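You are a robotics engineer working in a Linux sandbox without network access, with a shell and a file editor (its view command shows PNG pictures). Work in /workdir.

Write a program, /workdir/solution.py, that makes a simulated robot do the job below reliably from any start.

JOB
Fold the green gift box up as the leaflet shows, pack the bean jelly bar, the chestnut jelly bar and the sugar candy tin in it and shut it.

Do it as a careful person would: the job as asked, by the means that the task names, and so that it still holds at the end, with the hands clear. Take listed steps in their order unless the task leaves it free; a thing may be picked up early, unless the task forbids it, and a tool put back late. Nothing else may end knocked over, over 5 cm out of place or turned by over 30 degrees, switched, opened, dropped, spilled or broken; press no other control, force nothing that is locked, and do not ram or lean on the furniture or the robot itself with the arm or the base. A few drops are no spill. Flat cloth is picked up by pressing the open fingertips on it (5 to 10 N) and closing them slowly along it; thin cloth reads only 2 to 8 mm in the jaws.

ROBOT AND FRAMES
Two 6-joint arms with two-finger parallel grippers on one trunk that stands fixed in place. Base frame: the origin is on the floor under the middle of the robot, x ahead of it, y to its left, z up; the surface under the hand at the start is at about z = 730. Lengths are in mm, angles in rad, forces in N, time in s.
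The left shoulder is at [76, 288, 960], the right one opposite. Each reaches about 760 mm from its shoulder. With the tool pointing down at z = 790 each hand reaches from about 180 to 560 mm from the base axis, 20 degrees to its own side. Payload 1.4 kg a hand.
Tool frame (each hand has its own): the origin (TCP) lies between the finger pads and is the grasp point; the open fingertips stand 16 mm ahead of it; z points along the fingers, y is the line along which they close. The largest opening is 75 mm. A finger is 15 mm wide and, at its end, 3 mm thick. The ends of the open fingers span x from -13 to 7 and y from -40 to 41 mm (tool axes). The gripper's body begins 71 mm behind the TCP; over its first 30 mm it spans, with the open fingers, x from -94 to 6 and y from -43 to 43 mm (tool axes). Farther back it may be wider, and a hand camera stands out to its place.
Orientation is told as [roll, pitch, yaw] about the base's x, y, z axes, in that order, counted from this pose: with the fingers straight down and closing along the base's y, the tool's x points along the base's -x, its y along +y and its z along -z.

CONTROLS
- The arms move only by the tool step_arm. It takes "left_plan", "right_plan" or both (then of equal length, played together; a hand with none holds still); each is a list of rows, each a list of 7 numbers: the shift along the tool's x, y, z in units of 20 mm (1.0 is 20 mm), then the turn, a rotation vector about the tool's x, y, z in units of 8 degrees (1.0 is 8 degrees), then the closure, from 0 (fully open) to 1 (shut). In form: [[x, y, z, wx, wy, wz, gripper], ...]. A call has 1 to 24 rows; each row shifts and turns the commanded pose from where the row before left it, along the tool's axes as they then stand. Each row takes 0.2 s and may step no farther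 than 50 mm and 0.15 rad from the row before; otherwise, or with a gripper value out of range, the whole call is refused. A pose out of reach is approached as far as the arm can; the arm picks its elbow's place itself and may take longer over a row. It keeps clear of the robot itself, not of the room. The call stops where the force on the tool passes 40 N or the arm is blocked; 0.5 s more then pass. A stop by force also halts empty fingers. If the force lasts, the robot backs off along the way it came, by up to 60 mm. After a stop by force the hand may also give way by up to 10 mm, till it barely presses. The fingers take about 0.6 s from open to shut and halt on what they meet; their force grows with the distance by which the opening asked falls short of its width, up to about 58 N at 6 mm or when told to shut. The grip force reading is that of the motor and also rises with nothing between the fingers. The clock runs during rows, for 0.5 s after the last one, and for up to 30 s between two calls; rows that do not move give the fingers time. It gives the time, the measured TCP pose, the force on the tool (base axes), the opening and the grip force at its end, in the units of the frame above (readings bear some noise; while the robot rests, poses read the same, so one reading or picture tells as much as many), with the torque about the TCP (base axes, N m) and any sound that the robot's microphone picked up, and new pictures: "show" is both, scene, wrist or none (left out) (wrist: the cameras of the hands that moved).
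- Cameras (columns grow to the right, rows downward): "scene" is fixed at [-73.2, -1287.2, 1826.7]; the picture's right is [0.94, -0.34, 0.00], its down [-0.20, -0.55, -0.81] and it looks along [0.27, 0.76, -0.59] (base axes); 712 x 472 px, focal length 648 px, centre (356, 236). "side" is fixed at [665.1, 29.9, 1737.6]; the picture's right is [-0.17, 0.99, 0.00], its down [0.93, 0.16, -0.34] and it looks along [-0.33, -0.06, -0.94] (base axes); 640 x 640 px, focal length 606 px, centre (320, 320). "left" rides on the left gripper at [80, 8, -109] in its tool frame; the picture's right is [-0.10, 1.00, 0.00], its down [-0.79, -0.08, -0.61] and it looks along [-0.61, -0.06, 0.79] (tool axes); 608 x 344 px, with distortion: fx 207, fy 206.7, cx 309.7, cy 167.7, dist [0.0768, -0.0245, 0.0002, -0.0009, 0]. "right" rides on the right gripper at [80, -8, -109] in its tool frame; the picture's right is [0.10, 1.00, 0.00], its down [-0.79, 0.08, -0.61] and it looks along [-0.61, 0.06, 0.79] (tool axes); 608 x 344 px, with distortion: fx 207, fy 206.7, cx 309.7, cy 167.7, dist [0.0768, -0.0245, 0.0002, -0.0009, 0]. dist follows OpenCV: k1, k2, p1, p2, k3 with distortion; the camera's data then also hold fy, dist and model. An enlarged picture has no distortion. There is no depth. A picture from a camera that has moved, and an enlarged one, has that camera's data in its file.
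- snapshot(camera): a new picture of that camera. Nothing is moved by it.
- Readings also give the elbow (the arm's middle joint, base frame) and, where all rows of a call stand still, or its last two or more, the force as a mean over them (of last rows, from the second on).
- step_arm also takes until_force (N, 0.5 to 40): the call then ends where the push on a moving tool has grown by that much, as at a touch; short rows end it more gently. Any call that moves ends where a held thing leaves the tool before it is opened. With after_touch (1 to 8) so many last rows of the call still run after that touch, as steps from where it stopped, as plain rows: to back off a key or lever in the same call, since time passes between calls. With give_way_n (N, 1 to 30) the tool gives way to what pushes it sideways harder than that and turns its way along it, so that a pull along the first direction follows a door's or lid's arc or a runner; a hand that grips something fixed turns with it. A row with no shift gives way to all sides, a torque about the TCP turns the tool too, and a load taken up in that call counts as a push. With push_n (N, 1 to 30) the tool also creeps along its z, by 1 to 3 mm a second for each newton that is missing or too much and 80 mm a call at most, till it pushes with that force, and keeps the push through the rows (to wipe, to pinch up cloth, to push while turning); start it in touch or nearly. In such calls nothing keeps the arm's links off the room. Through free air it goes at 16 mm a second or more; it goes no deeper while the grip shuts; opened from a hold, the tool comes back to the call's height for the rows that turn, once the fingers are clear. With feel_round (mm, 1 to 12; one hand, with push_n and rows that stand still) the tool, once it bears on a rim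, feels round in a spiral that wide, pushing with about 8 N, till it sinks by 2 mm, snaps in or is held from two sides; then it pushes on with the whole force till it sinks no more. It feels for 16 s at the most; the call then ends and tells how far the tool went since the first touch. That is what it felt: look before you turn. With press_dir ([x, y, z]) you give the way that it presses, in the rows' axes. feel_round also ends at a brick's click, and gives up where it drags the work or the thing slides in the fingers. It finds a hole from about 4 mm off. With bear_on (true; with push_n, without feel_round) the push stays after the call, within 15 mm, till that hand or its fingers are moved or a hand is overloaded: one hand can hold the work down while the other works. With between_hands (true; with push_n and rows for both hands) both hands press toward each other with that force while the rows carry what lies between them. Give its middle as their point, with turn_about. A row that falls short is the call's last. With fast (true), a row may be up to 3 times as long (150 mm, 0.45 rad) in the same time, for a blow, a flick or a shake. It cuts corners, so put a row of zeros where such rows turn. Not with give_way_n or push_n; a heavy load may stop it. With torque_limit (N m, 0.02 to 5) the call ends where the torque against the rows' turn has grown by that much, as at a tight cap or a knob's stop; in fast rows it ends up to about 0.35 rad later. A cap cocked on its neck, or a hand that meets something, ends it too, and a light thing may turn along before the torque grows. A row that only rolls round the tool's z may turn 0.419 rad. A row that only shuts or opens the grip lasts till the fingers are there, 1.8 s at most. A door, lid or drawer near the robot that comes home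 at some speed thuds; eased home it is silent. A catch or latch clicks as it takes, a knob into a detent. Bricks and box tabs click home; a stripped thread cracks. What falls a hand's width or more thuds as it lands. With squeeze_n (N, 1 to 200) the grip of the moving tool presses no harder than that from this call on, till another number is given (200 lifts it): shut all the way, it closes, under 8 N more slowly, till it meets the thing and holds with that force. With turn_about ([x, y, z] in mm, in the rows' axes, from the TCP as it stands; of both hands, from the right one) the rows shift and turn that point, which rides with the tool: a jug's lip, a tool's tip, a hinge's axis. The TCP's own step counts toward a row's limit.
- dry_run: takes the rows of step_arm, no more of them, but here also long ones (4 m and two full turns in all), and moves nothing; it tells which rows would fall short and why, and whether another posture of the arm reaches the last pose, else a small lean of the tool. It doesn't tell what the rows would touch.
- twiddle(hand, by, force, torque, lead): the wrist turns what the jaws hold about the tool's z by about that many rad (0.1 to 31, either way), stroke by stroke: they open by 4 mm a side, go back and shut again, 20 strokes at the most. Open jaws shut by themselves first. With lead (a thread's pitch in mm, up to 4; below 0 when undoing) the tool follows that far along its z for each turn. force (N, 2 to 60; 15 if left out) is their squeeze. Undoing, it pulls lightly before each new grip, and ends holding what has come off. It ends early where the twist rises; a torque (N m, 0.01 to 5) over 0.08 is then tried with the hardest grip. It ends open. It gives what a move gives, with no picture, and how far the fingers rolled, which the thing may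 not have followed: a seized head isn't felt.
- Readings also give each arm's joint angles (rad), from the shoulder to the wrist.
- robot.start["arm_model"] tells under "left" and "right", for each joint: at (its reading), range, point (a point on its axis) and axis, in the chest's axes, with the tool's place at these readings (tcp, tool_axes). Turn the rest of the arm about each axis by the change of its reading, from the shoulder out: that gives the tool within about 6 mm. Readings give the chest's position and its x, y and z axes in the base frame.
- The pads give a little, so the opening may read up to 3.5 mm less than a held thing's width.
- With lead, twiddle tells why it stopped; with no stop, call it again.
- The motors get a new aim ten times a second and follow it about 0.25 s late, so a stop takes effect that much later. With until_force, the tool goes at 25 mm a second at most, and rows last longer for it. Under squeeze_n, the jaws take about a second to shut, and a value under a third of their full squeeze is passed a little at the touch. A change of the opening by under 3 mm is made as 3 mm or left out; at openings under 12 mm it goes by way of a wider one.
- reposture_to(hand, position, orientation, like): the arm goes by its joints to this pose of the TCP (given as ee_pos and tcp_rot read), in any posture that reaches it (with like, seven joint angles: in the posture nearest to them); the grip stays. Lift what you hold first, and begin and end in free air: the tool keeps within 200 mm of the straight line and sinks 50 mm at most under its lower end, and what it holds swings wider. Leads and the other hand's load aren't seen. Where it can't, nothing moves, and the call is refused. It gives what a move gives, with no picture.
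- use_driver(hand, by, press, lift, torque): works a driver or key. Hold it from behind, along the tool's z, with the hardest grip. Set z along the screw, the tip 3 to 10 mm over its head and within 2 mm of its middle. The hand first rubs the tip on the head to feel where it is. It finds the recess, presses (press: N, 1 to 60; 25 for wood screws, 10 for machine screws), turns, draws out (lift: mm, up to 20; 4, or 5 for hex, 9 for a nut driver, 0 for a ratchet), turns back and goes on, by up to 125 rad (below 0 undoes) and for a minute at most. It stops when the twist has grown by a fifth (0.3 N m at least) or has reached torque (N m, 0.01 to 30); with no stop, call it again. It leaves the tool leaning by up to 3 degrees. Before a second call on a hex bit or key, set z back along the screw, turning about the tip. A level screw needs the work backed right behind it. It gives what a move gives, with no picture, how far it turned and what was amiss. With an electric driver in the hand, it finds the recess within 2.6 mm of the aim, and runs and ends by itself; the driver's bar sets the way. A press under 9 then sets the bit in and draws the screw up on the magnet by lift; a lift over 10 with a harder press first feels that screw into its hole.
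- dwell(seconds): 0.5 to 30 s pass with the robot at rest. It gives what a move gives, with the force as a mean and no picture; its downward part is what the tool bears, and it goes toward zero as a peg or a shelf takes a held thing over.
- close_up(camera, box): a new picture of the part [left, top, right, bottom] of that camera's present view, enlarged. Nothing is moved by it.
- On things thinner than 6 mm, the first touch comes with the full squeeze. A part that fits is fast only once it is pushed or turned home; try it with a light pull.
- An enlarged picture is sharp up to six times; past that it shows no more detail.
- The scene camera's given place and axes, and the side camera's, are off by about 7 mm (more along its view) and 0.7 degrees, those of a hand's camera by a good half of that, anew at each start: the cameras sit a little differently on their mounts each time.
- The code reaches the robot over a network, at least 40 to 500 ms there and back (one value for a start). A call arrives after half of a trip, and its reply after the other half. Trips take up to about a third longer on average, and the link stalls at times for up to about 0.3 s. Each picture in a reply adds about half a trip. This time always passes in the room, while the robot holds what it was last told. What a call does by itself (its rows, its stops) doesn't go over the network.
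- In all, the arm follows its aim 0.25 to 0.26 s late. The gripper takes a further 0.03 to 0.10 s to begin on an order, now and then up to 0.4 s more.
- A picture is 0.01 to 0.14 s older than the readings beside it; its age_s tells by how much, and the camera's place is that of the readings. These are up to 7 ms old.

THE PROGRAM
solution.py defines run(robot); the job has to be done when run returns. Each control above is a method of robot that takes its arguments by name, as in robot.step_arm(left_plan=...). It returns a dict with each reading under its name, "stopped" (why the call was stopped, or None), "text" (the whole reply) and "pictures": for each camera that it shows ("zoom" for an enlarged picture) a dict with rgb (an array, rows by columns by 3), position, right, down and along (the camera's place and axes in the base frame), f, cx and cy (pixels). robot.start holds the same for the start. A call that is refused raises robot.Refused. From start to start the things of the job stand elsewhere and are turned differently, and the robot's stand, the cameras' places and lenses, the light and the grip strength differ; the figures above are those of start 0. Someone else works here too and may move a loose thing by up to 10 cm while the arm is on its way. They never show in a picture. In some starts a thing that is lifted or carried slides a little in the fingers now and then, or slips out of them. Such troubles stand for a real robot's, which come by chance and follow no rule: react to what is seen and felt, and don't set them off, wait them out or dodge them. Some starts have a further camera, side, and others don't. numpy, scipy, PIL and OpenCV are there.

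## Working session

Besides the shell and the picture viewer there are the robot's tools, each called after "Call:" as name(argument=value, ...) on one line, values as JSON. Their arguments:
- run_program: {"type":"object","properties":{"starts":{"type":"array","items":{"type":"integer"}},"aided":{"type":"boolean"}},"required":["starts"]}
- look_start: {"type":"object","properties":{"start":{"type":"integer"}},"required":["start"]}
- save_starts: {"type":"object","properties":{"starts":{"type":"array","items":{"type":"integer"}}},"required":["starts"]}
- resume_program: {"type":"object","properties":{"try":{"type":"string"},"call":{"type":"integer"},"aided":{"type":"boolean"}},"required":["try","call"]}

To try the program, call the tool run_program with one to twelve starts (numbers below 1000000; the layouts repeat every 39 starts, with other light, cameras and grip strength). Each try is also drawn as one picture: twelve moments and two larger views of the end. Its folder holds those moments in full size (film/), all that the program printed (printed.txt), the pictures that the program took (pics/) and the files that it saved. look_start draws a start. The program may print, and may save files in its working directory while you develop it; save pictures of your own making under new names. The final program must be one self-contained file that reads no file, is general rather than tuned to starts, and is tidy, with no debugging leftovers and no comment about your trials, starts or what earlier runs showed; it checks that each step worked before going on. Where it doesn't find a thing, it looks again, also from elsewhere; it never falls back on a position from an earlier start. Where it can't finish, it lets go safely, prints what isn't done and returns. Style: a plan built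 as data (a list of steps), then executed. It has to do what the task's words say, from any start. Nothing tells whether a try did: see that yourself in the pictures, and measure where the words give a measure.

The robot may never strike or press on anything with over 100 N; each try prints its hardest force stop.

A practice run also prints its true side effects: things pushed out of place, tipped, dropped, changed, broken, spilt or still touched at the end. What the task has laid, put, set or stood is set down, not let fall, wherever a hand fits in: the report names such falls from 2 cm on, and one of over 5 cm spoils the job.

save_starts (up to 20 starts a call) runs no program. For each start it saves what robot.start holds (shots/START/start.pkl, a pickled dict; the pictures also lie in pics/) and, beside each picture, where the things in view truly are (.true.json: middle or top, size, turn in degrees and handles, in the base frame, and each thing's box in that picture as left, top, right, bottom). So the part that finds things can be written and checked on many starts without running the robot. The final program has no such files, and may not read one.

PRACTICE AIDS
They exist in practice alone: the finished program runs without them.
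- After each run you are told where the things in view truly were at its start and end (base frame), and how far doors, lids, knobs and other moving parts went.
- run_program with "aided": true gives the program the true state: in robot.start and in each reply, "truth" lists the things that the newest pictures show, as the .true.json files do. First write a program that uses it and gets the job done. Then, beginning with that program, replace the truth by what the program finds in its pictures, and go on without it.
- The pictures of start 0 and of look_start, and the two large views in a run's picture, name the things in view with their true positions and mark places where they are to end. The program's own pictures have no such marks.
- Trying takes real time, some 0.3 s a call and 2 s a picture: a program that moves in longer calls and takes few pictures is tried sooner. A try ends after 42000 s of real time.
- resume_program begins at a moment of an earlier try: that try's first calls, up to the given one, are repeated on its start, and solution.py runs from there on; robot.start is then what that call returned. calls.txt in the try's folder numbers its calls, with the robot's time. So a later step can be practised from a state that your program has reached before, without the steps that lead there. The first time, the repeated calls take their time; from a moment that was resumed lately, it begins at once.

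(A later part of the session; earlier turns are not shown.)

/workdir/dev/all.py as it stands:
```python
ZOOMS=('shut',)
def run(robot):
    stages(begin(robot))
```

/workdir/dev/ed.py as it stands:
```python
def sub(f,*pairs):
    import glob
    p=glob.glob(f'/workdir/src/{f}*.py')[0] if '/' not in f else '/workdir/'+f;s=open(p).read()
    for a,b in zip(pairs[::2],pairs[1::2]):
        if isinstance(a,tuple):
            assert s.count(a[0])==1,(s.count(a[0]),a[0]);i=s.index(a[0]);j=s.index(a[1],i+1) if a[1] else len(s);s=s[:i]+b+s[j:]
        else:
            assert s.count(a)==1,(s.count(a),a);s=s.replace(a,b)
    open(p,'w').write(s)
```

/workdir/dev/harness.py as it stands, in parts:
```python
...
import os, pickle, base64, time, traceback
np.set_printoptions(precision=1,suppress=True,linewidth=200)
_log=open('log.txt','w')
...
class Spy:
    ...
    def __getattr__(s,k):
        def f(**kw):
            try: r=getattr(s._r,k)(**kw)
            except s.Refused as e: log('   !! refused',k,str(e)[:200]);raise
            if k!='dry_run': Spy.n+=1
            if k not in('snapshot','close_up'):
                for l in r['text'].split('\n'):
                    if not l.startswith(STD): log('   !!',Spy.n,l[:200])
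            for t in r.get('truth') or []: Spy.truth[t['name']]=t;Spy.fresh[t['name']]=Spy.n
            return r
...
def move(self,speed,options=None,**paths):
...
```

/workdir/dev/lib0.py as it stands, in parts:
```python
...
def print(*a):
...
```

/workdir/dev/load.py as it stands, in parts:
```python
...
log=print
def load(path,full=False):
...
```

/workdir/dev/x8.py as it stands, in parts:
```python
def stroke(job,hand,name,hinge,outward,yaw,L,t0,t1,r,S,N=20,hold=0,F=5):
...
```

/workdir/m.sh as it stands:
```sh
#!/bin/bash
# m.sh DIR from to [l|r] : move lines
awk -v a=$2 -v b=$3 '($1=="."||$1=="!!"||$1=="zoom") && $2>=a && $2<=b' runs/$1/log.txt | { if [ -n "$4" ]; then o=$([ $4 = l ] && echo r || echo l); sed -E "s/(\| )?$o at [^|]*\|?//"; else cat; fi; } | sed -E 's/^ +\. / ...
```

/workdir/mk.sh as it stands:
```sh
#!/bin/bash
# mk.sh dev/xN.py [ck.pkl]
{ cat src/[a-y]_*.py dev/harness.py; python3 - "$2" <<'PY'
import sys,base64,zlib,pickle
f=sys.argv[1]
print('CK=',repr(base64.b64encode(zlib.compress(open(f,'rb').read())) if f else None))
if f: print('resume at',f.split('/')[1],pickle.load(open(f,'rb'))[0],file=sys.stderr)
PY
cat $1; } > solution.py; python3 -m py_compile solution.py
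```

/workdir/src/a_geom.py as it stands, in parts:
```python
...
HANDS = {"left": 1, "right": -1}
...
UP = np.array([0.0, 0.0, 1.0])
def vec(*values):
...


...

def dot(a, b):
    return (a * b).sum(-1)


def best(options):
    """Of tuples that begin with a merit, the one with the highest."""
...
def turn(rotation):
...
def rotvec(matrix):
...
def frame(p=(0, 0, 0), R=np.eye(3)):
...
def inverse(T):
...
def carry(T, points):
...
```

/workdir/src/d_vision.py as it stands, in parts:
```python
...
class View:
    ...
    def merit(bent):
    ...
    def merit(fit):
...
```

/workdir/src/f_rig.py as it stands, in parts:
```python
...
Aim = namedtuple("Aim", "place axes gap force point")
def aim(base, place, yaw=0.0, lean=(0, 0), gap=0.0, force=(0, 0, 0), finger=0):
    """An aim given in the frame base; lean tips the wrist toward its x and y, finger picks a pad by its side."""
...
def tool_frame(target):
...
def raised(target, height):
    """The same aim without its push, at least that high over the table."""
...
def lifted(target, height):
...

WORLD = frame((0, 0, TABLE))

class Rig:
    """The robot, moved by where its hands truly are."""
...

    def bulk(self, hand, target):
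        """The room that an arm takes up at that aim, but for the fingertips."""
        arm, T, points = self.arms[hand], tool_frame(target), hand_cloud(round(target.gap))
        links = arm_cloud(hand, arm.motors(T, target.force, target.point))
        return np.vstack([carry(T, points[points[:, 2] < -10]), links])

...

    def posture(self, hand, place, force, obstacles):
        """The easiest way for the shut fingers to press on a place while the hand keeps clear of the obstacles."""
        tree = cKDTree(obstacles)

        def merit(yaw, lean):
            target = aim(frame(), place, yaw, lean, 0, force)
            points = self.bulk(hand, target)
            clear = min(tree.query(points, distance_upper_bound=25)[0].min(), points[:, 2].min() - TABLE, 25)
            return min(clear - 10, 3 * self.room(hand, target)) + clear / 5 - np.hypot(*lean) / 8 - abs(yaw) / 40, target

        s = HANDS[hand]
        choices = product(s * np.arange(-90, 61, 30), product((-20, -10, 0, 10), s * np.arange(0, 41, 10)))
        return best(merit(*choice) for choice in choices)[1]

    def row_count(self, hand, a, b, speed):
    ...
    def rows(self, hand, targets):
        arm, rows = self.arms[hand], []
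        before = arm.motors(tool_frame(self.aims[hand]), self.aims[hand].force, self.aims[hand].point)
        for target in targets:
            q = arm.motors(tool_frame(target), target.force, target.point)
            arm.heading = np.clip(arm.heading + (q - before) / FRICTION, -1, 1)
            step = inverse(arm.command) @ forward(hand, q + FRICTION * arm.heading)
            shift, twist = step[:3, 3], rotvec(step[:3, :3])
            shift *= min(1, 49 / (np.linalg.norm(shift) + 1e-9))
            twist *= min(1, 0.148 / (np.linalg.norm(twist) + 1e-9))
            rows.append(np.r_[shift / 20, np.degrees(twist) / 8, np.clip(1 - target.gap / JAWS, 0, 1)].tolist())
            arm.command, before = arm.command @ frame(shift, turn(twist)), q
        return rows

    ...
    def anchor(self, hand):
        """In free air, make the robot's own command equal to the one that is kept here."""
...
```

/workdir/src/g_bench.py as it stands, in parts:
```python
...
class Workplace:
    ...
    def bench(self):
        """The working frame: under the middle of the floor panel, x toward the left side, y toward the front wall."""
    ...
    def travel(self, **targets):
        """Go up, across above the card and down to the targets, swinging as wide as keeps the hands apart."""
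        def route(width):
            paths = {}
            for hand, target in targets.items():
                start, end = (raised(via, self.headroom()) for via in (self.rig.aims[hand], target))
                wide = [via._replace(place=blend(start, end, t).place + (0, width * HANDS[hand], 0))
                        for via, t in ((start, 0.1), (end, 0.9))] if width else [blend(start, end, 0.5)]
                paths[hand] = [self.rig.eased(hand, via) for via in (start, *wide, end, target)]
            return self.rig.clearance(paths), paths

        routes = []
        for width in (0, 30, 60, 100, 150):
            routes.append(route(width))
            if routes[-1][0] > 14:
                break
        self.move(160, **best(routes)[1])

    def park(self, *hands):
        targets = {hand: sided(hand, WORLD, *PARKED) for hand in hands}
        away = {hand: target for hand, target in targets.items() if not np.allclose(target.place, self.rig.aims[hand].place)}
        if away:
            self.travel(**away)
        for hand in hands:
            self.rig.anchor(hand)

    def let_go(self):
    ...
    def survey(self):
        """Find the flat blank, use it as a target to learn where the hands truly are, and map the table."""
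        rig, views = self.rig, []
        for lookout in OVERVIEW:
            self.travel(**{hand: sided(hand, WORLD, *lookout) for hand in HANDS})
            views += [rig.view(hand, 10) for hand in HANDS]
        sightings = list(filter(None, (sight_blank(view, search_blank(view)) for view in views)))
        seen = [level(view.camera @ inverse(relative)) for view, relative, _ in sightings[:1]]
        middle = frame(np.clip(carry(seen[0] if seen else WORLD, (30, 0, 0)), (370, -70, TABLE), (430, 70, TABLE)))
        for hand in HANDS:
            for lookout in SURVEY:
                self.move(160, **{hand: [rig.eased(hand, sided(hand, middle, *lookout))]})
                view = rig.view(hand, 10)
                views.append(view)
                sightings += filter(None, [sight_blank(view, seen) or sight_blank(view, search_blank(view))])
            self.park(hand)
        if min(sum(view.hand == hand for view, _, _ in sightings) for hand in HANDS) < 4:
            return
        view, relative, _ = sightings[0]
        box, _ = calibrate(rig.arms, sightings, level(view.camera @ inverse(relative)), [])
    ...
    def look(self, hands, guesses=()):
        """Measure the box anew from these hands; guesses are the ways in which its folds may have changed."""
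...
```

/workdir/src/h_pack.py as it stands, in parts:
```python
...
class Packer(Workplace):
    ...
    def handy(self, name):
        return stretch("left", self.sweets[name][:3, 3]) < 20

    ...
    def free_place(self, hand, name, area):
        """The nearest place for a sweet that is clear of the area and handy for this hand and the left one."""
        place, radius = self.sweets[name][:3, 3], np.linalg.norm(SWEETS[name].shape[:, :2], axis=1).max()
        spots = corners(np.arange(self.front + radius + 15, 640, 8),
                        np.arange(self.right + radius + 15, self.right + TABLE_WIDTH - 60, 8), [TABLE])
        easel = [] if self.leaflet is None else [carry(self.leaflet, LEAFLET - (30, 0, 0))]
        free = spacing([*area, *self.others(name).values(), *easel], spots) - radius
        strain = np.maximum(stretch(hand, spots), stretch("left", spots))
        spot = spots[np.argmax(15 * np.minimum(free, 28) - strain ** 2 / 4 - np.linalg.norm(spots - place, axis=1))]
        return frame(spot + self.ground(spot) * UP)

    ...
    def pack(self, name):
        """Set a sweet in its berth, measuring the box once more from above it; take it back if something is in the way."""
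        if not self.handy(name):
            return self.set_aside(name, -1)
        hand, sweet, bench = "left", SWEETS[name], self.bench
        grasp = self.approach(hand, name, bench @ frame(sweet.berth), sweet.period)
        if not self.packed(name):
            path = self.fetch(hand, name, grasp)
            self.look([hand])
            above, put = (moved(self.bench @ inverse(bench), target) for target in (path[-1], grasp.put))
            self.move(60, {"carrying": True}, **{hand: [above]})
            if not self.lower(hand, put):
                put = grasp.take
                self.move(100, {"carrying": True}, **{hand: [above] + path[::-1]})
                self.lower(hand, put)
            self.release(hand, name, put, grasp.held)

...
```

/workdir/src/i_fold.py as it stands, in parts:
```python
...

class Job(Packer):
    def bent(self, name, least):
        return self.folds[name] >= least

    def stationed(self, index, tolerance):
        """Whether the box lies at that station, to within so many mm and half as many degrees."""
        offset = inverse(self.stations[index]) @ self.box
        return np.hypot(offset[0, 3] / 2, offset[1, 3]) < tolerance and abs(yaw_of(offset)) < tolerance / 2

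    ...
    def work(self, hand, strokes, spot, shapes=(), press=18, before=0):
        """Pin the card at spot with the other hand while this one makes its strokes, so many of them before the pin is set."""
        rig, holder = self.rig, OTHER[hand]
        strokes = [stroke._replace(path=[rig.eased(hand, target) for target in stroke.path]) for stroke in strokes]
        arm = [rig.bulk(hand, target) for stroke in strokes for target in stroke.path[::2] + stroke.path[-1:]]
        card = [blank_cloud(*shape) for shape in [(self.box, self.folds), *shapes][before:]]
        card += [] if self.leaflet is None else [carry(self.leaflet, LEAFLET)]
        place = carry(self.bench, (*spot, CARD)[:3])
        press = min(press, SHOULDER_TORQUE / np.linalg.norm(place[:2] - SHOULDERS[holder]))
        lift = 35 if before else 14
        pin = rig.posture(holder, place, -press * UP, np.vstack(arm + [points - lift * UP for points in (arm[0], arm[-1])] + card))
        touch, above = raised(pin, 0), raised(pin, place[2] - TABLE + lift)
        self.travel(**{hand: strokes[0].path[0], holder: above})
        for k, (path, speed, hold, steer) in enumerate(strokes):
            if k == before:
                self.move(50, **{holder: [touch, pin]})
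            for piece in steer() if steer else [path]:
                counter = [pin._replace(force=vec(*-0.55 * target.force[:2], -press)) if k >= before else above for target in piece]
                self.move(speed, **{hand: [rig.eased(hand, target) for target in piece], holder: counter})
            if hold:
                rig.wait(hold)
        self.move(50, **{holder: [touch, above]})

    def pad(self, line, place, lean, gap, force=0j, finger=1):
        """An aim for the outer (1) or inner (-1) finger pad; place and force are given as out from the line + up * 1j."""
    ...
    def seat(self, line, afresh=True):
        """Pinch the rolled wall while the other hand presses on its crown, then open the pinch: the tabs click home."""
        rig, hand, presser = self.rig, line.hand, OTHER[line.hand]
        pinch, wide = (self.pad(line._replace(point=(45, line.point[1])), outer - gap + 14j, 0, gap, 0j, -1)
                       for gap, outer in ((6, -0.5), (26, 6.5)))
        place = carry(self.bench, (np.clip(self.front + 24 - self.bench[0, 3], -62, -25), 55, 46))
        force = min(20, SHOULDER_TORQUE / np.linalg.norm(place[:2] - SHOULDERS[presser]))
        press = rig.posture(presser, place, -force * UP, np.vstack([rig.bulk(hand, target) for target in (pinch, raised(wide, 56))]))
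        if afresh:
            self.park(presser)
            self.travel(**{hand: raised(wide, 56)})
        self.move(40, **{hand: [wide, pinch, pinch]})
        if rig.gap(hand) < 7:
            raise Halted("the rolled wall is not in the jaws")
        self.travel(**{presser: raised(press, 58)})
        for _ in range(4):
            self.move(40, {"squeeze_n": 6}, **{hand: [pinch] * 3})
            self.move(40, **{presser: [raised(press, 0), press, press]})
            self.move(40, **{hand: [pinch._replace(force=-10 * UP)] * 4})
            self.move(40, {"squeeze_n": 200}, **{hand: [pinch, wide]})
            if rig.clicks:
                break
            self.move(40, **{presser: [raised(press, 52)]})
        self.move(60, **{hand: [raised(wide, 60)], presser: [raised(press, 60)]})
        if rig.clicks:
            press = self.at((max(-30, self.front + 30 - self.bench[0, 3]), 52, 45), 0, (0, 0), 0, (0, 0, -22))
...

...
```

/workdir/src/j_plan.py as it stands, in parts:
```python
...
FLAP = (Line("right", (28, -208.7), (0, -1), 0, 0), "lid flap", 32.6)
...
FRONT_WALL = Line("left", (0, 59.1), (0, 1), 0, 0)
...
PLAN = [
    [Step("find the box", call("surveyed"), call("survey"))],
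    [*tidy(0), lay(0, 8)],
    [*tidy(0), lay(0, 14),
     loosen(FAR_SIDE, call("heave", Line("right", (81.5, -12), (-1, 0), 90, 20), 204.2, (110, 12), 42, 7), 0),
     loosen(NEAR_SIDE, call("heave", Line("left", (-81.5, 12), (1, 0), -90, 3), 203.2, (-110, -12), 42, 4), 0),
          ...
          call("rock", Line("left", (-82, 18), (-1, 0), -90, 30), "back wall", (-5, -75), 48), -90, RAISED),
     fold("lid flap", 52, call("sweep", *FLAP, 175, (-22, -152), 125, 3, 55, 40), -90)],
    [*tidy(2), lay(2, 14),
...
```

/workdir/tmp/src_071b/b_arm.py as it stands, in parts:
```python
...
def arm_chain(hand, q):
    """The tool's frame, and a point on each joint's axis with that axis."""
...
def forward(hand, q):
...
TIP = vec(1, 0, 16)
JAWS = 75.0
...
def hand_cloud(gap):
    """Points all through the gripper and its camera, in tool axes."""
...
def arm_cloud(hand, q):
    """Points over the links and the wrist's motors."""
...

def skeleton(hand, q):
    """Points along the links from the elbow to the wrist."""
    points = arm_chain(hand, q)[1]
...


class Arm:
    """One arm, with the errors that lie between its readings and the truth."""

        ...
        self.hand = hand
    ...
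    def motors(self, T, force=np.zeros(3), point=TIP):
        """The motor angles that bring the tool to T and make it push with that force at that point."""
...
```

```bash
cd /workdir; ./m.sh 072_start3 346 356 r; echo; ./m.sh 072_start18 290 309 r; echo; ./m.sh 072_start11 393 403 r; for s in 3 11; do grep -E "^  zoom" runs/072_start$s/log.txt | grep -oE "zoom [0-9]+|(BW|LID|FLAP|LW|RW)[0-9]+" | tr '\n' ' '; echo; done; grep -A12 "^> shut" runs/072_start11/log.txt | grep -c . ; grep -E "look (49|50)|^> shut" runs/072_start11/log.txt
```

```text
348 r at [233 26 1] aim [231 28 4] f[0 0 -2] F[1 0 4] g40 
350 r at [226 26 16] aim [227 28 11] f[-4 0 4] F[6 -2 -2] g40 
351 r at [201 26 26] aim [218 28 19] f[-7 0 2] F[6 -3 -1] g40 
352 r at [189 25 20] aim [199 28 18] f[-5 0 -4] F[3 -1 3] g40 
354 r at [227 29 47] aim [227 28 48] f[0 0 0] F[-1 0 -2] g40 

292 r at [234 28 3] aim [231 28 3] f[0 0 -2] F[1 0 4] g40 
294 r at [223 29 18] aim [227 28 10] f[-4 0 4] F[4 -4 -1] g40 
295 r at [173 41 40] aim [214 28 20] f[-7 0 2] F[1 -1 -1] g40 
297 r at [226 28 48] aim [227 28 47] f[0 0 0] F[0 0 0] g40 
304 r at [230 28 15] aim [230 28 14] f[0 0 0] F[0 0 0] g40 
305 r at [173 39 43] aim [218 28 19] f[-7 0 2] F[2 -3 0] g40 
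307 r at [226 29 49] aim [227 28 48] f[0 0 0] F[-3 4 -2] g40 

395 r at [235 27 3] aim [231 28 4] f[0 0 -2] F[3 -1 5] g40 
397 r at [224 29 19] aim [227 28 11] f[-4 0 4] F[5 0 -1] g40 
398 r at [198 30 29] aim [215 28 20] f[-7 0 2] F[4 -2 -1] g40 
399 r at [184 32 22] aim [199 28 18] f[-5 0 -3] F[2 -2 2] g40 
401 r at [228 29 48] aim [227 28 48] f[0 0 0] F[0 0 -2] g40 
zoom 425 RW97 LW101 FLAP74 zoom 428 BW91 RW97 LID64 FLAP74 zoom 430 BW91 RW97 LW101 LID64 FLAP74 zoom 432 BW90 LW101 LID62 FLAP106 zoom 434 BW90 LW101 LID61 FLAP123 zoom 436 BW91 LW101 LID74 FLAP124 zoom 438 BW87 RW97 LW101 LID94 FLAP85 zoom 440 BW88 LW100 LID95 FLAP84 zoom 443 BW87 RW97 LW100 LID92 FLAP87 zoom 445 BW87 LW100 LID92 FLAP87 zoom 449 BW87 RW97 LW100 LID92 FLAP87 
zoom 482 RW93 LW91 FLAP80 zoom 485 BW91 RW93 LW91 LID66 FLAP80 zoom 487 BW91 RW93 LW91 LID66 FLAP80 zoom 489 BW90 RW93 LW91 LID62 FLAP98 zoom 491 BW91 RW93 LW91 LID59 FLAP118 zoom 493 BW91 RW93 LW91 LID74 FLAP122 zoom 495 BW87 RW92 LW90 LID95 FLAP84 zoom 497 BW88 RW92 LW90 LID95 FLAP84 zoom 500 BW86 RW92 LW90 LID87 FLAP90 zoom 502 BW86 RW92 LW90 LID87 FLAP90 zoom 506 BW86 RW92 LW90 LID87 FLAP90 
13
> shut the box @478 t1230
  look 505 391/70 [417. 105.] -90 d[ 2. -3.]-1 t0 FW92 WT90(93) IW90(86) BW89 LID88 FLAP79(90) LS90 LFE90 LBE88 LW90 RS90 RFE90 RBE90 RW93
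```

```bash
cd /workdir; cat > dev/selfc.py <<'E'
# replay one step from a checkpoint with the arm errors; print link distances per call
exec(open('dev/load.py').read())
def resume(d,n):
    _,rig,D=pickle.load(open(f'runs/{d}/ck_{n:03d}.pkl','rb'))
    class M:
        class Refused(Exception): pass
        start=dict(rig['reply'],pictures={h:dict(position=[0,0,0],right=[1,0,0],down=[0,1,0],along=[0,0,1]) for h in HANDS});k=n
        def step_arm(s,**kw):
            s.k+=1;out=[]
            for i in range(len(next(iter(TR.values())))):
                A={h:TR[h][i] if h in TR else job.rig.aims[h] for h in HANDS}
                Q={h:job.rig.arms[h].motors(tool_frame(a),a.force,a.point) for h,a in A.items()}
                L,R=(skeleton(h,Q[h]) for h in HANDS);dd=np.linalg.norm(L[:,None]-R,axis=2);a,b=np.unravel_index(dd.argmin(),dd.shape)
                out.append((round(dd.min()),i+1,int(a),int(b),(L[a]-R[b]).round(),round(cKDTree(job.rig.bulk('left',A['left'])).query(job.rig.bulk('right',A['right']))[0].min()),[round(np.degrees(q[5])) for q in Q.values()]))
            ev=[l for l in open(f'runs/{d}/log.txt') if l.startswith(f'   !! {s.k} ') and 'other arm' in l]
            if min(o[0] for o in out)<175 or ev: print('  ',s.k,*min(out,key=lambda o:o[0]),[('HIT',out[min(len(out),int(re.search(r'row (\d+)',l)[1]))-1][:6]) for l in ev[:1]])
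            TR.clear();return dict(s.start,text='',stopped=None)
        def dwell(s,**kw): s.k+=1;return dict(s.start,text='',stopped=None)
        reposture_to=dwell
    job=Job(M());job.__dict__.update(D)
    for h,a in rig.pop('arms').items(): job.rig.arms[h].__dict__.update(a)
    rig['aims']={h:Aim(*a) for h,a in rig['aims'].items()};job.rig.__dict__.update(rig)
    title=[l[2:].split(' @')[0] for l in open(f'runs/{d}/log.txt') if l.startswith('>') and f' @{n} ' in l][0];print(d,n,title)
    [s for s in PLAN[job.stage] if s.title==title][0].action(job)
TR={};_rows=Rig.rows
def rows(self,hand,targets): TR[hand]=targets;return _rows(self,hand,targets)
Rig.rows=rows
for a in sys.argv[1:]: d,n=a.split(':');resume(d,int(n))
E
python3 dev/selfc.py 072_start9:92 072_start9:114 072_start11:145 072_start11:154 072_start3:91 072_start18:73 | sed 's/array//g'; grep -c "other arm" runs/07*/log.txt; ./m.sh 072_start9 92 100; ./m.sh 072_start9 114 122
```

```text
072_start9 92 loosen the left side
   96 153 21 8 15 [ 10. 138. -66.] 19 [21, 65] [('HIT', (156, 19, 8, 15, ([ 24., 142., -62.]), 26))]
   97 153 1 8 15 [ 11. 138. -66.] 19 [21, 65] []
072_start9 114 loosen the right side
   116 139 12 2 13 [ 81. 110.  24.] 4 [-45, 26] [('HIT', (139, 12, 2, 13, ([ 81., 110.,  24.]), 4))]
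   117 146 1 2 11 [ 86. 111.  39.] 32 [-45, 26] []
   118 144 6 1 11 [ 76. 118.  34.] 28 [-44, 26] [('HIT', (144, 6, 1, 11, ([ 76., 118.,  34.]), 28))]
   119 147 1 1 11 [ 77. 119.  38.] 33 [-44, 26] []
   120 157 1 15 10 [148. -23.  46.] 50 [-33, 26] []
   121 147 11 2 11 [ 81. 111.  54.] 39 [-44, 26] [('HIT', (149, 9, 2, 11, ([ 81., 111.,  57.]), 41))]
072_start11 145 loosen the left side
   149 166 21 8 15 [ -6. 160. -46.] 21 [44, 64] []
   150 167 1 8 15 [ -5. 160. -46.] 20 [44, 64] []
072_start11 154 loosen the right side
   158 155 23 15 11 [96. 93. 78.] 13 [-34, 34] [('HIT', (164, 20, 15, 11, ([112.,  98.,  70.]), 22))]
   159 157 1 15 11 [100.  94.  76.] 15 [-34, 34] []
072_start3 91 loosen the left side
   95 165 21 5 15 [  8. 160. -41.] 35 [16, 62] []
   96 165 1 5 15 [ 10. 160. -41.] 36 [16, 62] []
072_start18 73 loosen the left side
   77 162 18 6 15 [ 21. 153. -49.] 36 [9, 71] []
   78 162 1 5 15 [  8. 151. -58.] 25 [9, 70] []
runs/070_start13/log.txt:0
runs/070_start16/log.txt:0
runs/070_start18/log.txt:0
runs/070_start7/log.txt:0
runs/071_start0/log.txt:4
runs/071_start13/log.txt:0
runs/071_start16/log.txt:0
runs/071_start18/log.txt:4
runs/071_start3/log.txt:0
runs/071_start9/log.txt:16
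runs/072_start11/log.txt:1
runs/072_start18/log.txt:0
runs/072_start3/log.txt:0
runs/072_start9/log.txt:25
94 l at [-15 108 -1] aim [-12 110 3] f[0 0 -13] F[1 1 14] g0
95 r at [18 -117 3] aim [12 -123 0] f[0 7 -3] F[4 -8 4] g63 | l at [-13 105 -1] aim [-12 110 3] f[0 -4 -13] F[-1 1 15] g0
 !! 96 right hand out of reach, approached as far as the arm can: row 19 (row 19: the arm would meet the other arm; short by 3.0 mm and 0.017 rad)
96 r at [18 -83 114] aim [12 -71 137] f[0 6 -4] F[2 -12 1] g63 | l at [-13 105 0] aim [-12 110 3] f[0 -3 -13] F[-1 3 13] g0
97 r at [9 -141 31] aim [12 -136 54] f[0 0 0] F[-1 1 -1] g63 | l at [-13 108 0] aim [-12 110 3] f[0 0 -13] F[1 0 13] g0
98 l at [-11 110 17] aim [-12 110 17] f[0 0 0] F[2 2 -1] g0
 !! 116 left hand out of reach, approached as far as the arm can: row 12 (row 12: the arm would meet the other arm; short by 7.0 mm and 0.0 rad)
117 r at [18 -141 26] aim [12 -110 3] f[0 0 -18] F[0 0 1] g0
 !! 118 left hand out of reach, approached as far as the arm can: row 6 (row 6: the arm would meet the other arm; short by 6.0 mm and 0.035 rad)
118 l at [-27 86 44] aim [-12 122 0] f[0 -4 -3] F[1 3 -1] g63 | r at [10 -120 30] aim [12 -110 3] f[0 2 -18] F[1 0 0] g0
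119 l at [-24 42 176] aim [-12 70 136] f[0 -4 -2] F[2 0 0] g63 | r at [10 -119 31] aim [12 -110 3] f[0 2 -18] F[0 0 0] g0
120 l at [-19 133 112] aim [-12 135 54] f[0 0 0] F[-2 -2 0] g63 | r at [16 -135 27] aim [12 -110 3] f[0 0 -18] F[1 0 0] g0
 !! 121 right hand out of reach, approached as far as the arm can: row 9 (row 9: the arm would meet the other arm; short by 4.0 mm and 0.0 rad)
121 r at [9 -103 69] aim [12 -110 17] f[0 0 0] F[1 1 -2] g0
 !! 122 stopped in row 2 (left hand): the arm was blocked (arm near the other arm); the commanded pose is now the measured one
```

```bash
cd /workdir; ls -d runs/031* runs/035*; grep -h -m3 -i "short\|reach" runs/035*/printed.txt runs/035*/log.txt runs/031*/printed.txt runs/031*/log.txt 2>/dev/null | cut -c1-400; grep -l dry_run dev/*.py; grep -h -A3 dry_run $(grep -l dry_run dev/x*.py dev/p*.py 2>/dev/null) | cut -c1-250 | head -12
```

```text
runs/031_start17
runs/035_start17
left hand would fall short: row 21, 22, 23, 24 (row 21: the arm would meet the other arm; short by 13.0 mm and 0.0 rad; another posture of the arm reaches the last pose) ['stopped', 'text', 'left hand would fall short', 'pictures']
left hand would fall short: row 17, 18, 19, 20, 21, 22, 23, 24 (row 17: the arm would meet the other arm; short by 12.0 mm and 0.0 rad; another posture of the arm reaches the last pose) ['stopped', 'text', 'left hand would fall short', 'pictures']
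dev/e1.py
dev/harness.py
dev/x10.py
        try: r=robot.dry_run(**{h+'_plan':rows(h,L,75),o+'_plan':rows(o,[tool_frame(pr)]*24,75)})
        except robot.Refused as e: log('refused',e);out.append(None);continue
        out.append((h,L,tool_frame(pr),r['text']))
    pickle.dump(out,open('probe.pkl','wb'))
```

```bash
cd /workdir; python3 - <<'E'
exec(open('dev/ed.py').read())
sub('f',('    def posture(','        tree = '),'''    def postures(self, hand, place, force, obstacles):
        """The easy ways for the shut fingers to press on a place while the hand keeps clear of the obstacles, easiest first."""
''','''        return best(merit(*choice) for choice in choices)[1]
''','''        options = sorted((merit(*choice) for choice in choices), key=lambda option: -option[0])
        return [target for score, target in options if score > options[0][0] - 18]

    def arms_meet(self, paths):
        """Whether the robot would halt short of these aims to keep its arms apart."""
        plans = {}
        for hand, path in paths.items():
            poses = [self.arms[hand].command] + [forward(hand, self.motors(hand, target)) for target in path]
            plans[hand + "_plan"] = [row(inverse(a) @ b, JAWS) for a, b in zip(poses, poses[1:])]
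        try:
            return "other arm" in self.robot.dry_run(**plans)["text"]
        except self.robot.Refused:
            return False
''','''    def bulk(''','''    def motors(self, hand, target):
        return self.arms[hand].motors(tool_frame(target), target.force, target.point)

    def bulk(''','''        arm, T, points = self.arms[hand], tool_frame(target), hand_cloud(round(target.gap))
        links = arm_cloud(hand, arm.motors(T, target.force, target.point))
        return np.vstack([carry(T, points[points[:, 2] < -10]), links])''','''        points = hand_cloud(round(target.gap))
        return np.vstack([carry(tool_frame(target), points[points[:, 2] < -10]), arm_cloud(hand, self.motors(hand, target))])''',
'''        arm, rows = self.arms[hand], []
        before = arm.motors(tool_frame(self.aims[hand]), self.aims[hand].force, self.aims[hand].point)
''','''        arm, rows, before = self.arms[hand], [], self.motors(hand, self.aims[hand])
''','q = arm.motors(tool_frame(target), target.force, target.point)','q = self.motors(hand, target)',
('            shift *= min(1, 49','        return rows'),'''            step = frame(capped(step[:3, 3], 49), turn(capped(rotvec(step[:3, :3]), 0.148)))
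            rows.append(row(step, target.gap))
            arm.command, before = arm.command @ step, q
''','''            shift, twist = step[:3, 3], rotvec(step[:3, :3])
''','','''WORLD = frame(''','''def row(step, gap):
    return np.r_[step[:3, 3] / 20, np.degrees(rotvec(step[:3, :3])) / 8, np.clip(1 - gap / JAWS, 0, 1)].tolist()


WORLD = frame(''')
sub('a','def dot(','''def capped(v, limit):
    return v * limit / max(limit, np.linalg.norm(v))


def dot(''')
sub('b',('def skeleton(','class Arm'),'')
sub('g','''        self.move(160, **best(routes)[1])
''','''        self.move(160, **best(routes)[1])
        for hand in targets:
            self.rig.anchor(hand)
''','''            self.travel(**away)
        for hand in hands:
            self.rig.anchor(hand)
''','''            self.travel(**away)
''','''        for hand in HANDS:
            self.rig.anchor(hand)
''','')
sub('h','[:3, 3]) < 20','[:3, 3]) < 30','- strain ** 2 / 4 -','- (strain / 4) ** 3 -','self.look([hand])','self.look(HANDS)')
sub('i','''        arm = [rig.bulk(hand, target) for stroke in strokes for target in stroke.path[::2] + stroke.path[-1:]]
''','''        keys = [target for stroke in strokes for target in stroke.path[::2] + stroke.path[-1:]][:24]
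        arm = [rig.bulk(hand, target) for target in keys]
''',('        pin = rig.posture(holder','        self.travel(**{hand: strokes'),'''        pins = rig.postures(holder, place, -press * UP, np.vstack(arm + [points - lift * UP for points in (arm[0], arm[-1])] + card))
        pin = next((pin for pin in pins if not rig.arms_meet({hand: keys, holder: [lifted(raised(pin, 0), lift)] + braced(pin, keys[1:])})), pins[0])
        touch, above = raised(pin, 0), lifted(raised(pin, 0), lift)
''','''[pin._replace(force=vec(*-0.55 * target.force[:2], -press)) if k >= before else above for target in piece]''','''braced(pin, piece) if k >= before else [above] * len(piece)''',
'''class Job(''','''def braced(pin, path):
    """The aims with which a pinning finger leans against the other hand's pushes."""
    return [pin._replace(force=pin.force - 0.55 * target.force * (1, 1, 0)) for target in path]


class Job(''','''        press = rig.posture(presser, place, -force * UP, np.vstack([rig.bulk(hand, target) for target in (pinch, raised(wide, 56))]))
''','''        presses = rig.postures(presser, place, -force * UP, np.vstack([rig.bulk(hand, target) for target in (pinch, raised(wide, 56))]))
        press = next((press for press in presses if not rig.arms_meet({hand: [pinch] * 2, presser: [raised(press, 58), press]})), presses[0])
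''')
sub('j','*FLAP, 175, (-22, -152), 125,','*FLAP, 115, (-22, -152), 119,')
sub('dev/mock.py',"np.set_printoptions(","""def skeleton(hand,q):
    p=arm_chain(hand,q)[1];return np.vstack([np.linspace(p[2],p[3],12),np.linspace(p[3],p[4],4)])
np.set_printoptions(""","    def dwell(","    def dry_run(s,**kw): assert len(kw['left_plan'])==len(kw['right_plan'])<=24;return dict(text='')\n    def dwell(")
sub('dev/harness.py',"            if k not in('snapshot','close_up'):","            if k=='dry_run':\n                if 'other arm' in r['text']: log('   dry',re.findall(r'short: row ([\\d, ]+)',r['text']))\n            elif k not in('snapshot','close_up'):")
E
./m.sh 072_start3 224 256 | cut -c1-170; ./m.sh 072_start18 205 209 l;./m.sh 072_start11 298 302 l; grep -E "look 2[3-6]" runs/072_start3/log.txt
```

```text
226 r at [48 -4 1] aim [45 0 3] f[0 0 -14] F[0 0 17] g0
228 l at [-29 1 39] aim [-26 0 46] f[0 0 -7] F[1 -1 4] g40 | r at [48 -4 1] aim [45 0 3] f[0 0 -14] F[0 1 16] g0
229 l at [-50 1 67] aim [-49 0 69] f[0 0 0] F[1 0 0] g30 | r at [47 -5 1] aim [45 0 3] f[0 0 -14] F[1 1 16] g0
 !! 230 stopped in row 21 (left hand): the force on the tool passed its limit at 40 N (the readings are from after the stop); the commanded pose is now the measured one
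 !! 231 stopped in row 4 (left hand): the held thing left the tool; the commanded pose is now the measured one
232 l at [-37 1 5] aim [-37 0 9] f[0 0 -2] F[0 1 -1] g24 | r at [49 0 1] aim [45 0 3] f[0 0 -14] F[-1 1 17] g0
233 r at [50 -6 10] aim [45 0 17] f[0 0 0] F[0 0 -1] g0
236 l at [-39 0 11] aim [-40 0 9] f[0 0 0] F[-2 -1 1] g26
237 l at [-53 43 13] aim [-53 45 14] f[0 0 0] F[0 1 0] g8
239 l at [-53 43 13] aim [-53 45 14] f[0 0 0] F[0 1 0] g8
240 r at [-41 -71 20] aim [-55 -62 46] f[0 0 -13] F[-2 -3 15] g0
241 l at [-55 44 6] aim [-53 45 14] f[0 0 -10] F[2 1 9] g9
242 l at [-40 45 14] aim [-40 45 14] f[0 0 0] F[-4 -4 1] g25
243 r at [-56 -61 51] aim [-55 -62 52] f[0 0 0] F[0 0 -1] g0
244 l at [-53 43 14] aim [-53 45 14] f[0 0 0] F[-1 -1 -1] g9
245 r at [-42 -72 20] aim [-55 -62 46] f[0 0 -13] F[-3 -1 14] g0
246 l at [-55 44 12] aim [-53 45 14] f[0 0 -10] F[-1 -1 11] g9
247 l at [-39 45 15] aim [-40 45 14] f[0 0 0] F[-1 -1 0] g25
248 r at [-57 -61 52] aim [-55 -62 52] f[0 0 0] F[0 -1 0] g0
249 l at [-54 44 12] aim [-53 45 14] f[0 0 0] F[1 1 0] g9
250 r at [-43 -71 20] aim [-55 -62 46] f[0 0 -13] F[-3 0 13] g0
251 l at [-55 44 11] aim [-53 45 14] f[0 0 -10] F[2 0 10] g9
252 l at [-39 46 15] aim [-40 45 14] f[0 0 0] F[-1 0 0] g25
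253 r at [-56 -61 51] aim [-55 -62 52] f[0 0 0] F[1 -1 0] g0
254 l at [-53 44 14] aim [-53 45 14] f[0 0 0] F[-1 -1 0] g9
 !! 255 heard: click, click
 !! 255 stopped in row 9 (right hand): the force on the tool passed its limit at 40 N (the readings are from after the stop); the commanded pose is now the measured one
256 r at [-30 -81 4] aim [-55 -62 46] f[0 0 -13] F[-2 1 9] g0
205 l at [-28 -1 42] aim [-26 0 46] f[0 0 -7] F[1 0 6] g41 
206 l at [-51 -1 67] aim [-50 0 69] f[0 0 0] F[0 0 0] g28 
207 l at [-38 0 5] aim [-37 0 9] f[0 0 -2] F[3 3 -2] g25 
298 l at [-29 0 40] aim [-26 0 46] f[0 0 -7] F[1 -1 4] g41 
299 l at [-51 -1 68] aim [-49 0 69] f[0 0 0] F[0 0 -1] g27 
300 l at [-37 1 5] aim [-37 0 9] f[0 0 -2] F[2 1 1] g25 
  look 269 659/132 [435.  87.] -75 d[ 6. -3.]-1 t0 FW90 WT90(93) IW90(86) LS92 LFE88 LBE91 RS92 RFE85(90) RBE94
```

```bash
cd /workdir; cat > tmp/t2.py <<'E'
exec(open('dev/load.py').read())
for d in sorted(glob.glob('runs/07[012]*')):
    L=open(d+'/log.txt').read();m=re.search(r'> roll the front wall in @(\d+)',L)
    if not m: continue
    _,rig,D=pickle.load(open(f'{d}/ck_{int(m[1]):03d}.pkl','rb'))
    class M: start=dict(rig['reply'],pictures={h:dict(position=[0,0,0],right=[1,0,0],down=[0,1,0],along=[0,0,1]) for h in HANDS})
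    job=Job(M());job.__dict__.update(D)
    for h,a in rig.pop('arms').items(): job.rig.arms[h].__dict__.update(a)
    self=job;line=FRONT_WALL;rig=job.rig
    pinch, wide = (self.pad(line._replace(point=(45, line.point[1])), outer - gap + 14j, 0, gap, 0j, -1) for gap, outer in ((6, -0.5), (26, 6.5)))
    place = carry(self.bench, (np.clip(self.front + 24 - self.bench[0, 3], -62, -25), 55, 46))
    p=rig.postures('right', place, -13 * UP, np.vstack([rig.bulk('left', t) for t in (pinch, raised(wide, 56))]))[0]
    R=self.box[:3,:3].T@p.axes
    print(d,'x',R[:,0]*10,'z',R[:,2]*10,re.findall(r'r at (\[[^]]*\]) aim (\[-5\d\. +-\d\d\. +46\.\]) f\[ *-?0\. +-?0\. +-[12]\d',L)[:2])
E
python3 tmp/t2.py
```

```text
runs/070_start13 x [-7.8 -2.8  5.6] z [-6.1  1.9 -7.7] [('[-35. -73.  18.]', '[-52. -62.  46.]'), ('[-37. -74.  20.]', '[-52. -62.  46.]')]
runs/070_start16 x [-7.9 -2.7  5.6] z [-6.1  2.  -7.7] [('[-50. -68.  41.]', '[-52. -62.  46.]'), ('[ -31. -103.    4.]', '[-52. -62.  46.]')]
runs/070_start18 x [-7.8 -2.8  5.6] z [-6.1  2.  -7.7] [('[-30. -72.   5.]', '[-52. -47.  46.]'), ('[-31. -72.   5.]', '[-52. -47.  46.]')]
runs/070_start7 x [-8.4 -3.8  3.9] z [-5.3  4.6 -7.1] [('[-36. -70.  21.]', '[-52. -62.  46.]'), ('[-39. -69.  22.]', '[-52. -62.  46.]')]
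runs/071_start0 x [-7.2 -6.9  0.4] z [-5.1  4.9 -7.1] [('[-48. -59.  46.]', '[-53. -62.  46.]')]
runs/071_start13 x [-7.7 -3.   5.6] z [-6.2  1.7 -7.7] [('[-50. -63.  46.]', '[-53. -62.  46.]')]
runs/071_start16 x [-7.7 -3.   5.6] z [-6.2  1.8 -7.7] [('[-50. -69.  46.]', '[-53. -62.  46.]')]
runs/071_start18 x [-8.2 -3.3  4.7] z [-5.7  3.3 -7.5] [('[-51. -43.  44.]', '[-53. -43.  46.]'), ('[-52. -43.  46.]', '[-53. -40.  46.]')]
runs/071_start3 x [-7.8 -2.9  5.6] z [-6.2  1.8 -7.7] [('[-51. -64.  46.]', '[-53. -62.  46.]')]
runs/071_start9 x [-7.6 -3.4  5.6] z [-6.3  1.4 -7.7] [('[-40. -63.  25.]', '[-53. -62.  46.]'), ('[-42. -65.  28.]', '[-53. -62.  46.]')]
runs/072_start11 x [-7.8 -3.   5.6] z [-6.2  1.8 -7.7] [('[-55. -66.  48.]', '[-55. -62.  46.]')]
runs/072_start18 x [-8.2 -3.3  4.7] z [-5.7  3.3 -7.5] [('[-53. -47.  45.]', '[-55. -43.  46.]')]
runs/072_start3 x [-7.8 -3.   5.6] z [-6.2  1.8 -7.7] [('[-41. -71.  20.]', '[-55. -62.  46.]'), ('[-42. -72.  20.]', '[-55. -62.  46.]')]
```

```bash
cd /workdir; python3 - <<'E'
exec(open('dev/ed.py').read())
sub('f','''            target = aim(frame(), place, yaw, lean, 0, force)
''','''            target = aim(frame(), place, yaw, lean, 0, force)
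            target = target._replace(point=TIP - (6, 2, 0) * np.tanh(8 * target.axes[2]))  # the tips' lowest corner
''')
sub('i','-62, -25), 55, 46))','-62, -25), 56, 46))')
E
python3 dev/mock.py 11 | cut -c1-200; ./mk.sh dev/all.py
```

```text
== 11 front 150.0 stations [array([351.,  76.]), array([409.,  92.]), array([418.,  92.])]
set the bean jelly bar t24 cpu2 {mv: (l [414 216] 71 [-0 0 71] 54 > [370 349  0] [-0 0 0] 46 h 13)}
set the chestnut jelly t44 cpu2 {mv: (l [215 100] 12 [-6 27 14] 54 > [300 308  0] [ 15 24 -33] 46 h 15)}
set the sugar candy ti t71 cpu1 {mv: (r [ 247 -331] 42 [-0 0 72] 71 > [298 84  0] [-0 0 0] 63 h 17)}
set the sugar candy ti t99 cpu1 {mv: (l [300 84] 0 [-0 0 0] 71 > [290 388  0] [-0 0 0] 63 h 31)}
loosen the left side   t158 cpu1 {skel: (148)}
fold the right side    t272 cpu1 {reased: (-10 [ 62 28 127  1  2 41] npfloat64(1720))}
fold the right front e t331 cpu1 {leased: (-20 [-42  8 160  4  8 121] npfloat64(1500))}
fold the left back ear t364 cpu1 {reased: (-20 [ 36 86 14 84 -3 -22] npfloat64(3890))}
fold the right back ea t393 cpu1 {reased: (-10 [ 47 24 134 11 -3 -97] npfloat64(1630))}
loosen the front wall  t422 cpu1 {skel: (149)}
roll the front wall in t503 cpu2 {hands: (6)}
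pack the bean jelly ba t815 cpu2 {mv: (l [373 349] 0 [-0 0 0] 54 > [442 69  3] [-0 0 -1] 37 h 56)}
pack the chestnut jell t849 cpu2 {mv: (l [285 317] -30 [ -0  0 -30] 54 > [442 108  3] [-0 0 -1] 37 h 56)}
pack the sugar candy t t883 cpu2 {mv: (l [292 388] 0 [-0 0 0] 71 > [375 89  3] [-0 0 -1] 63 h 56)}
t 936
```

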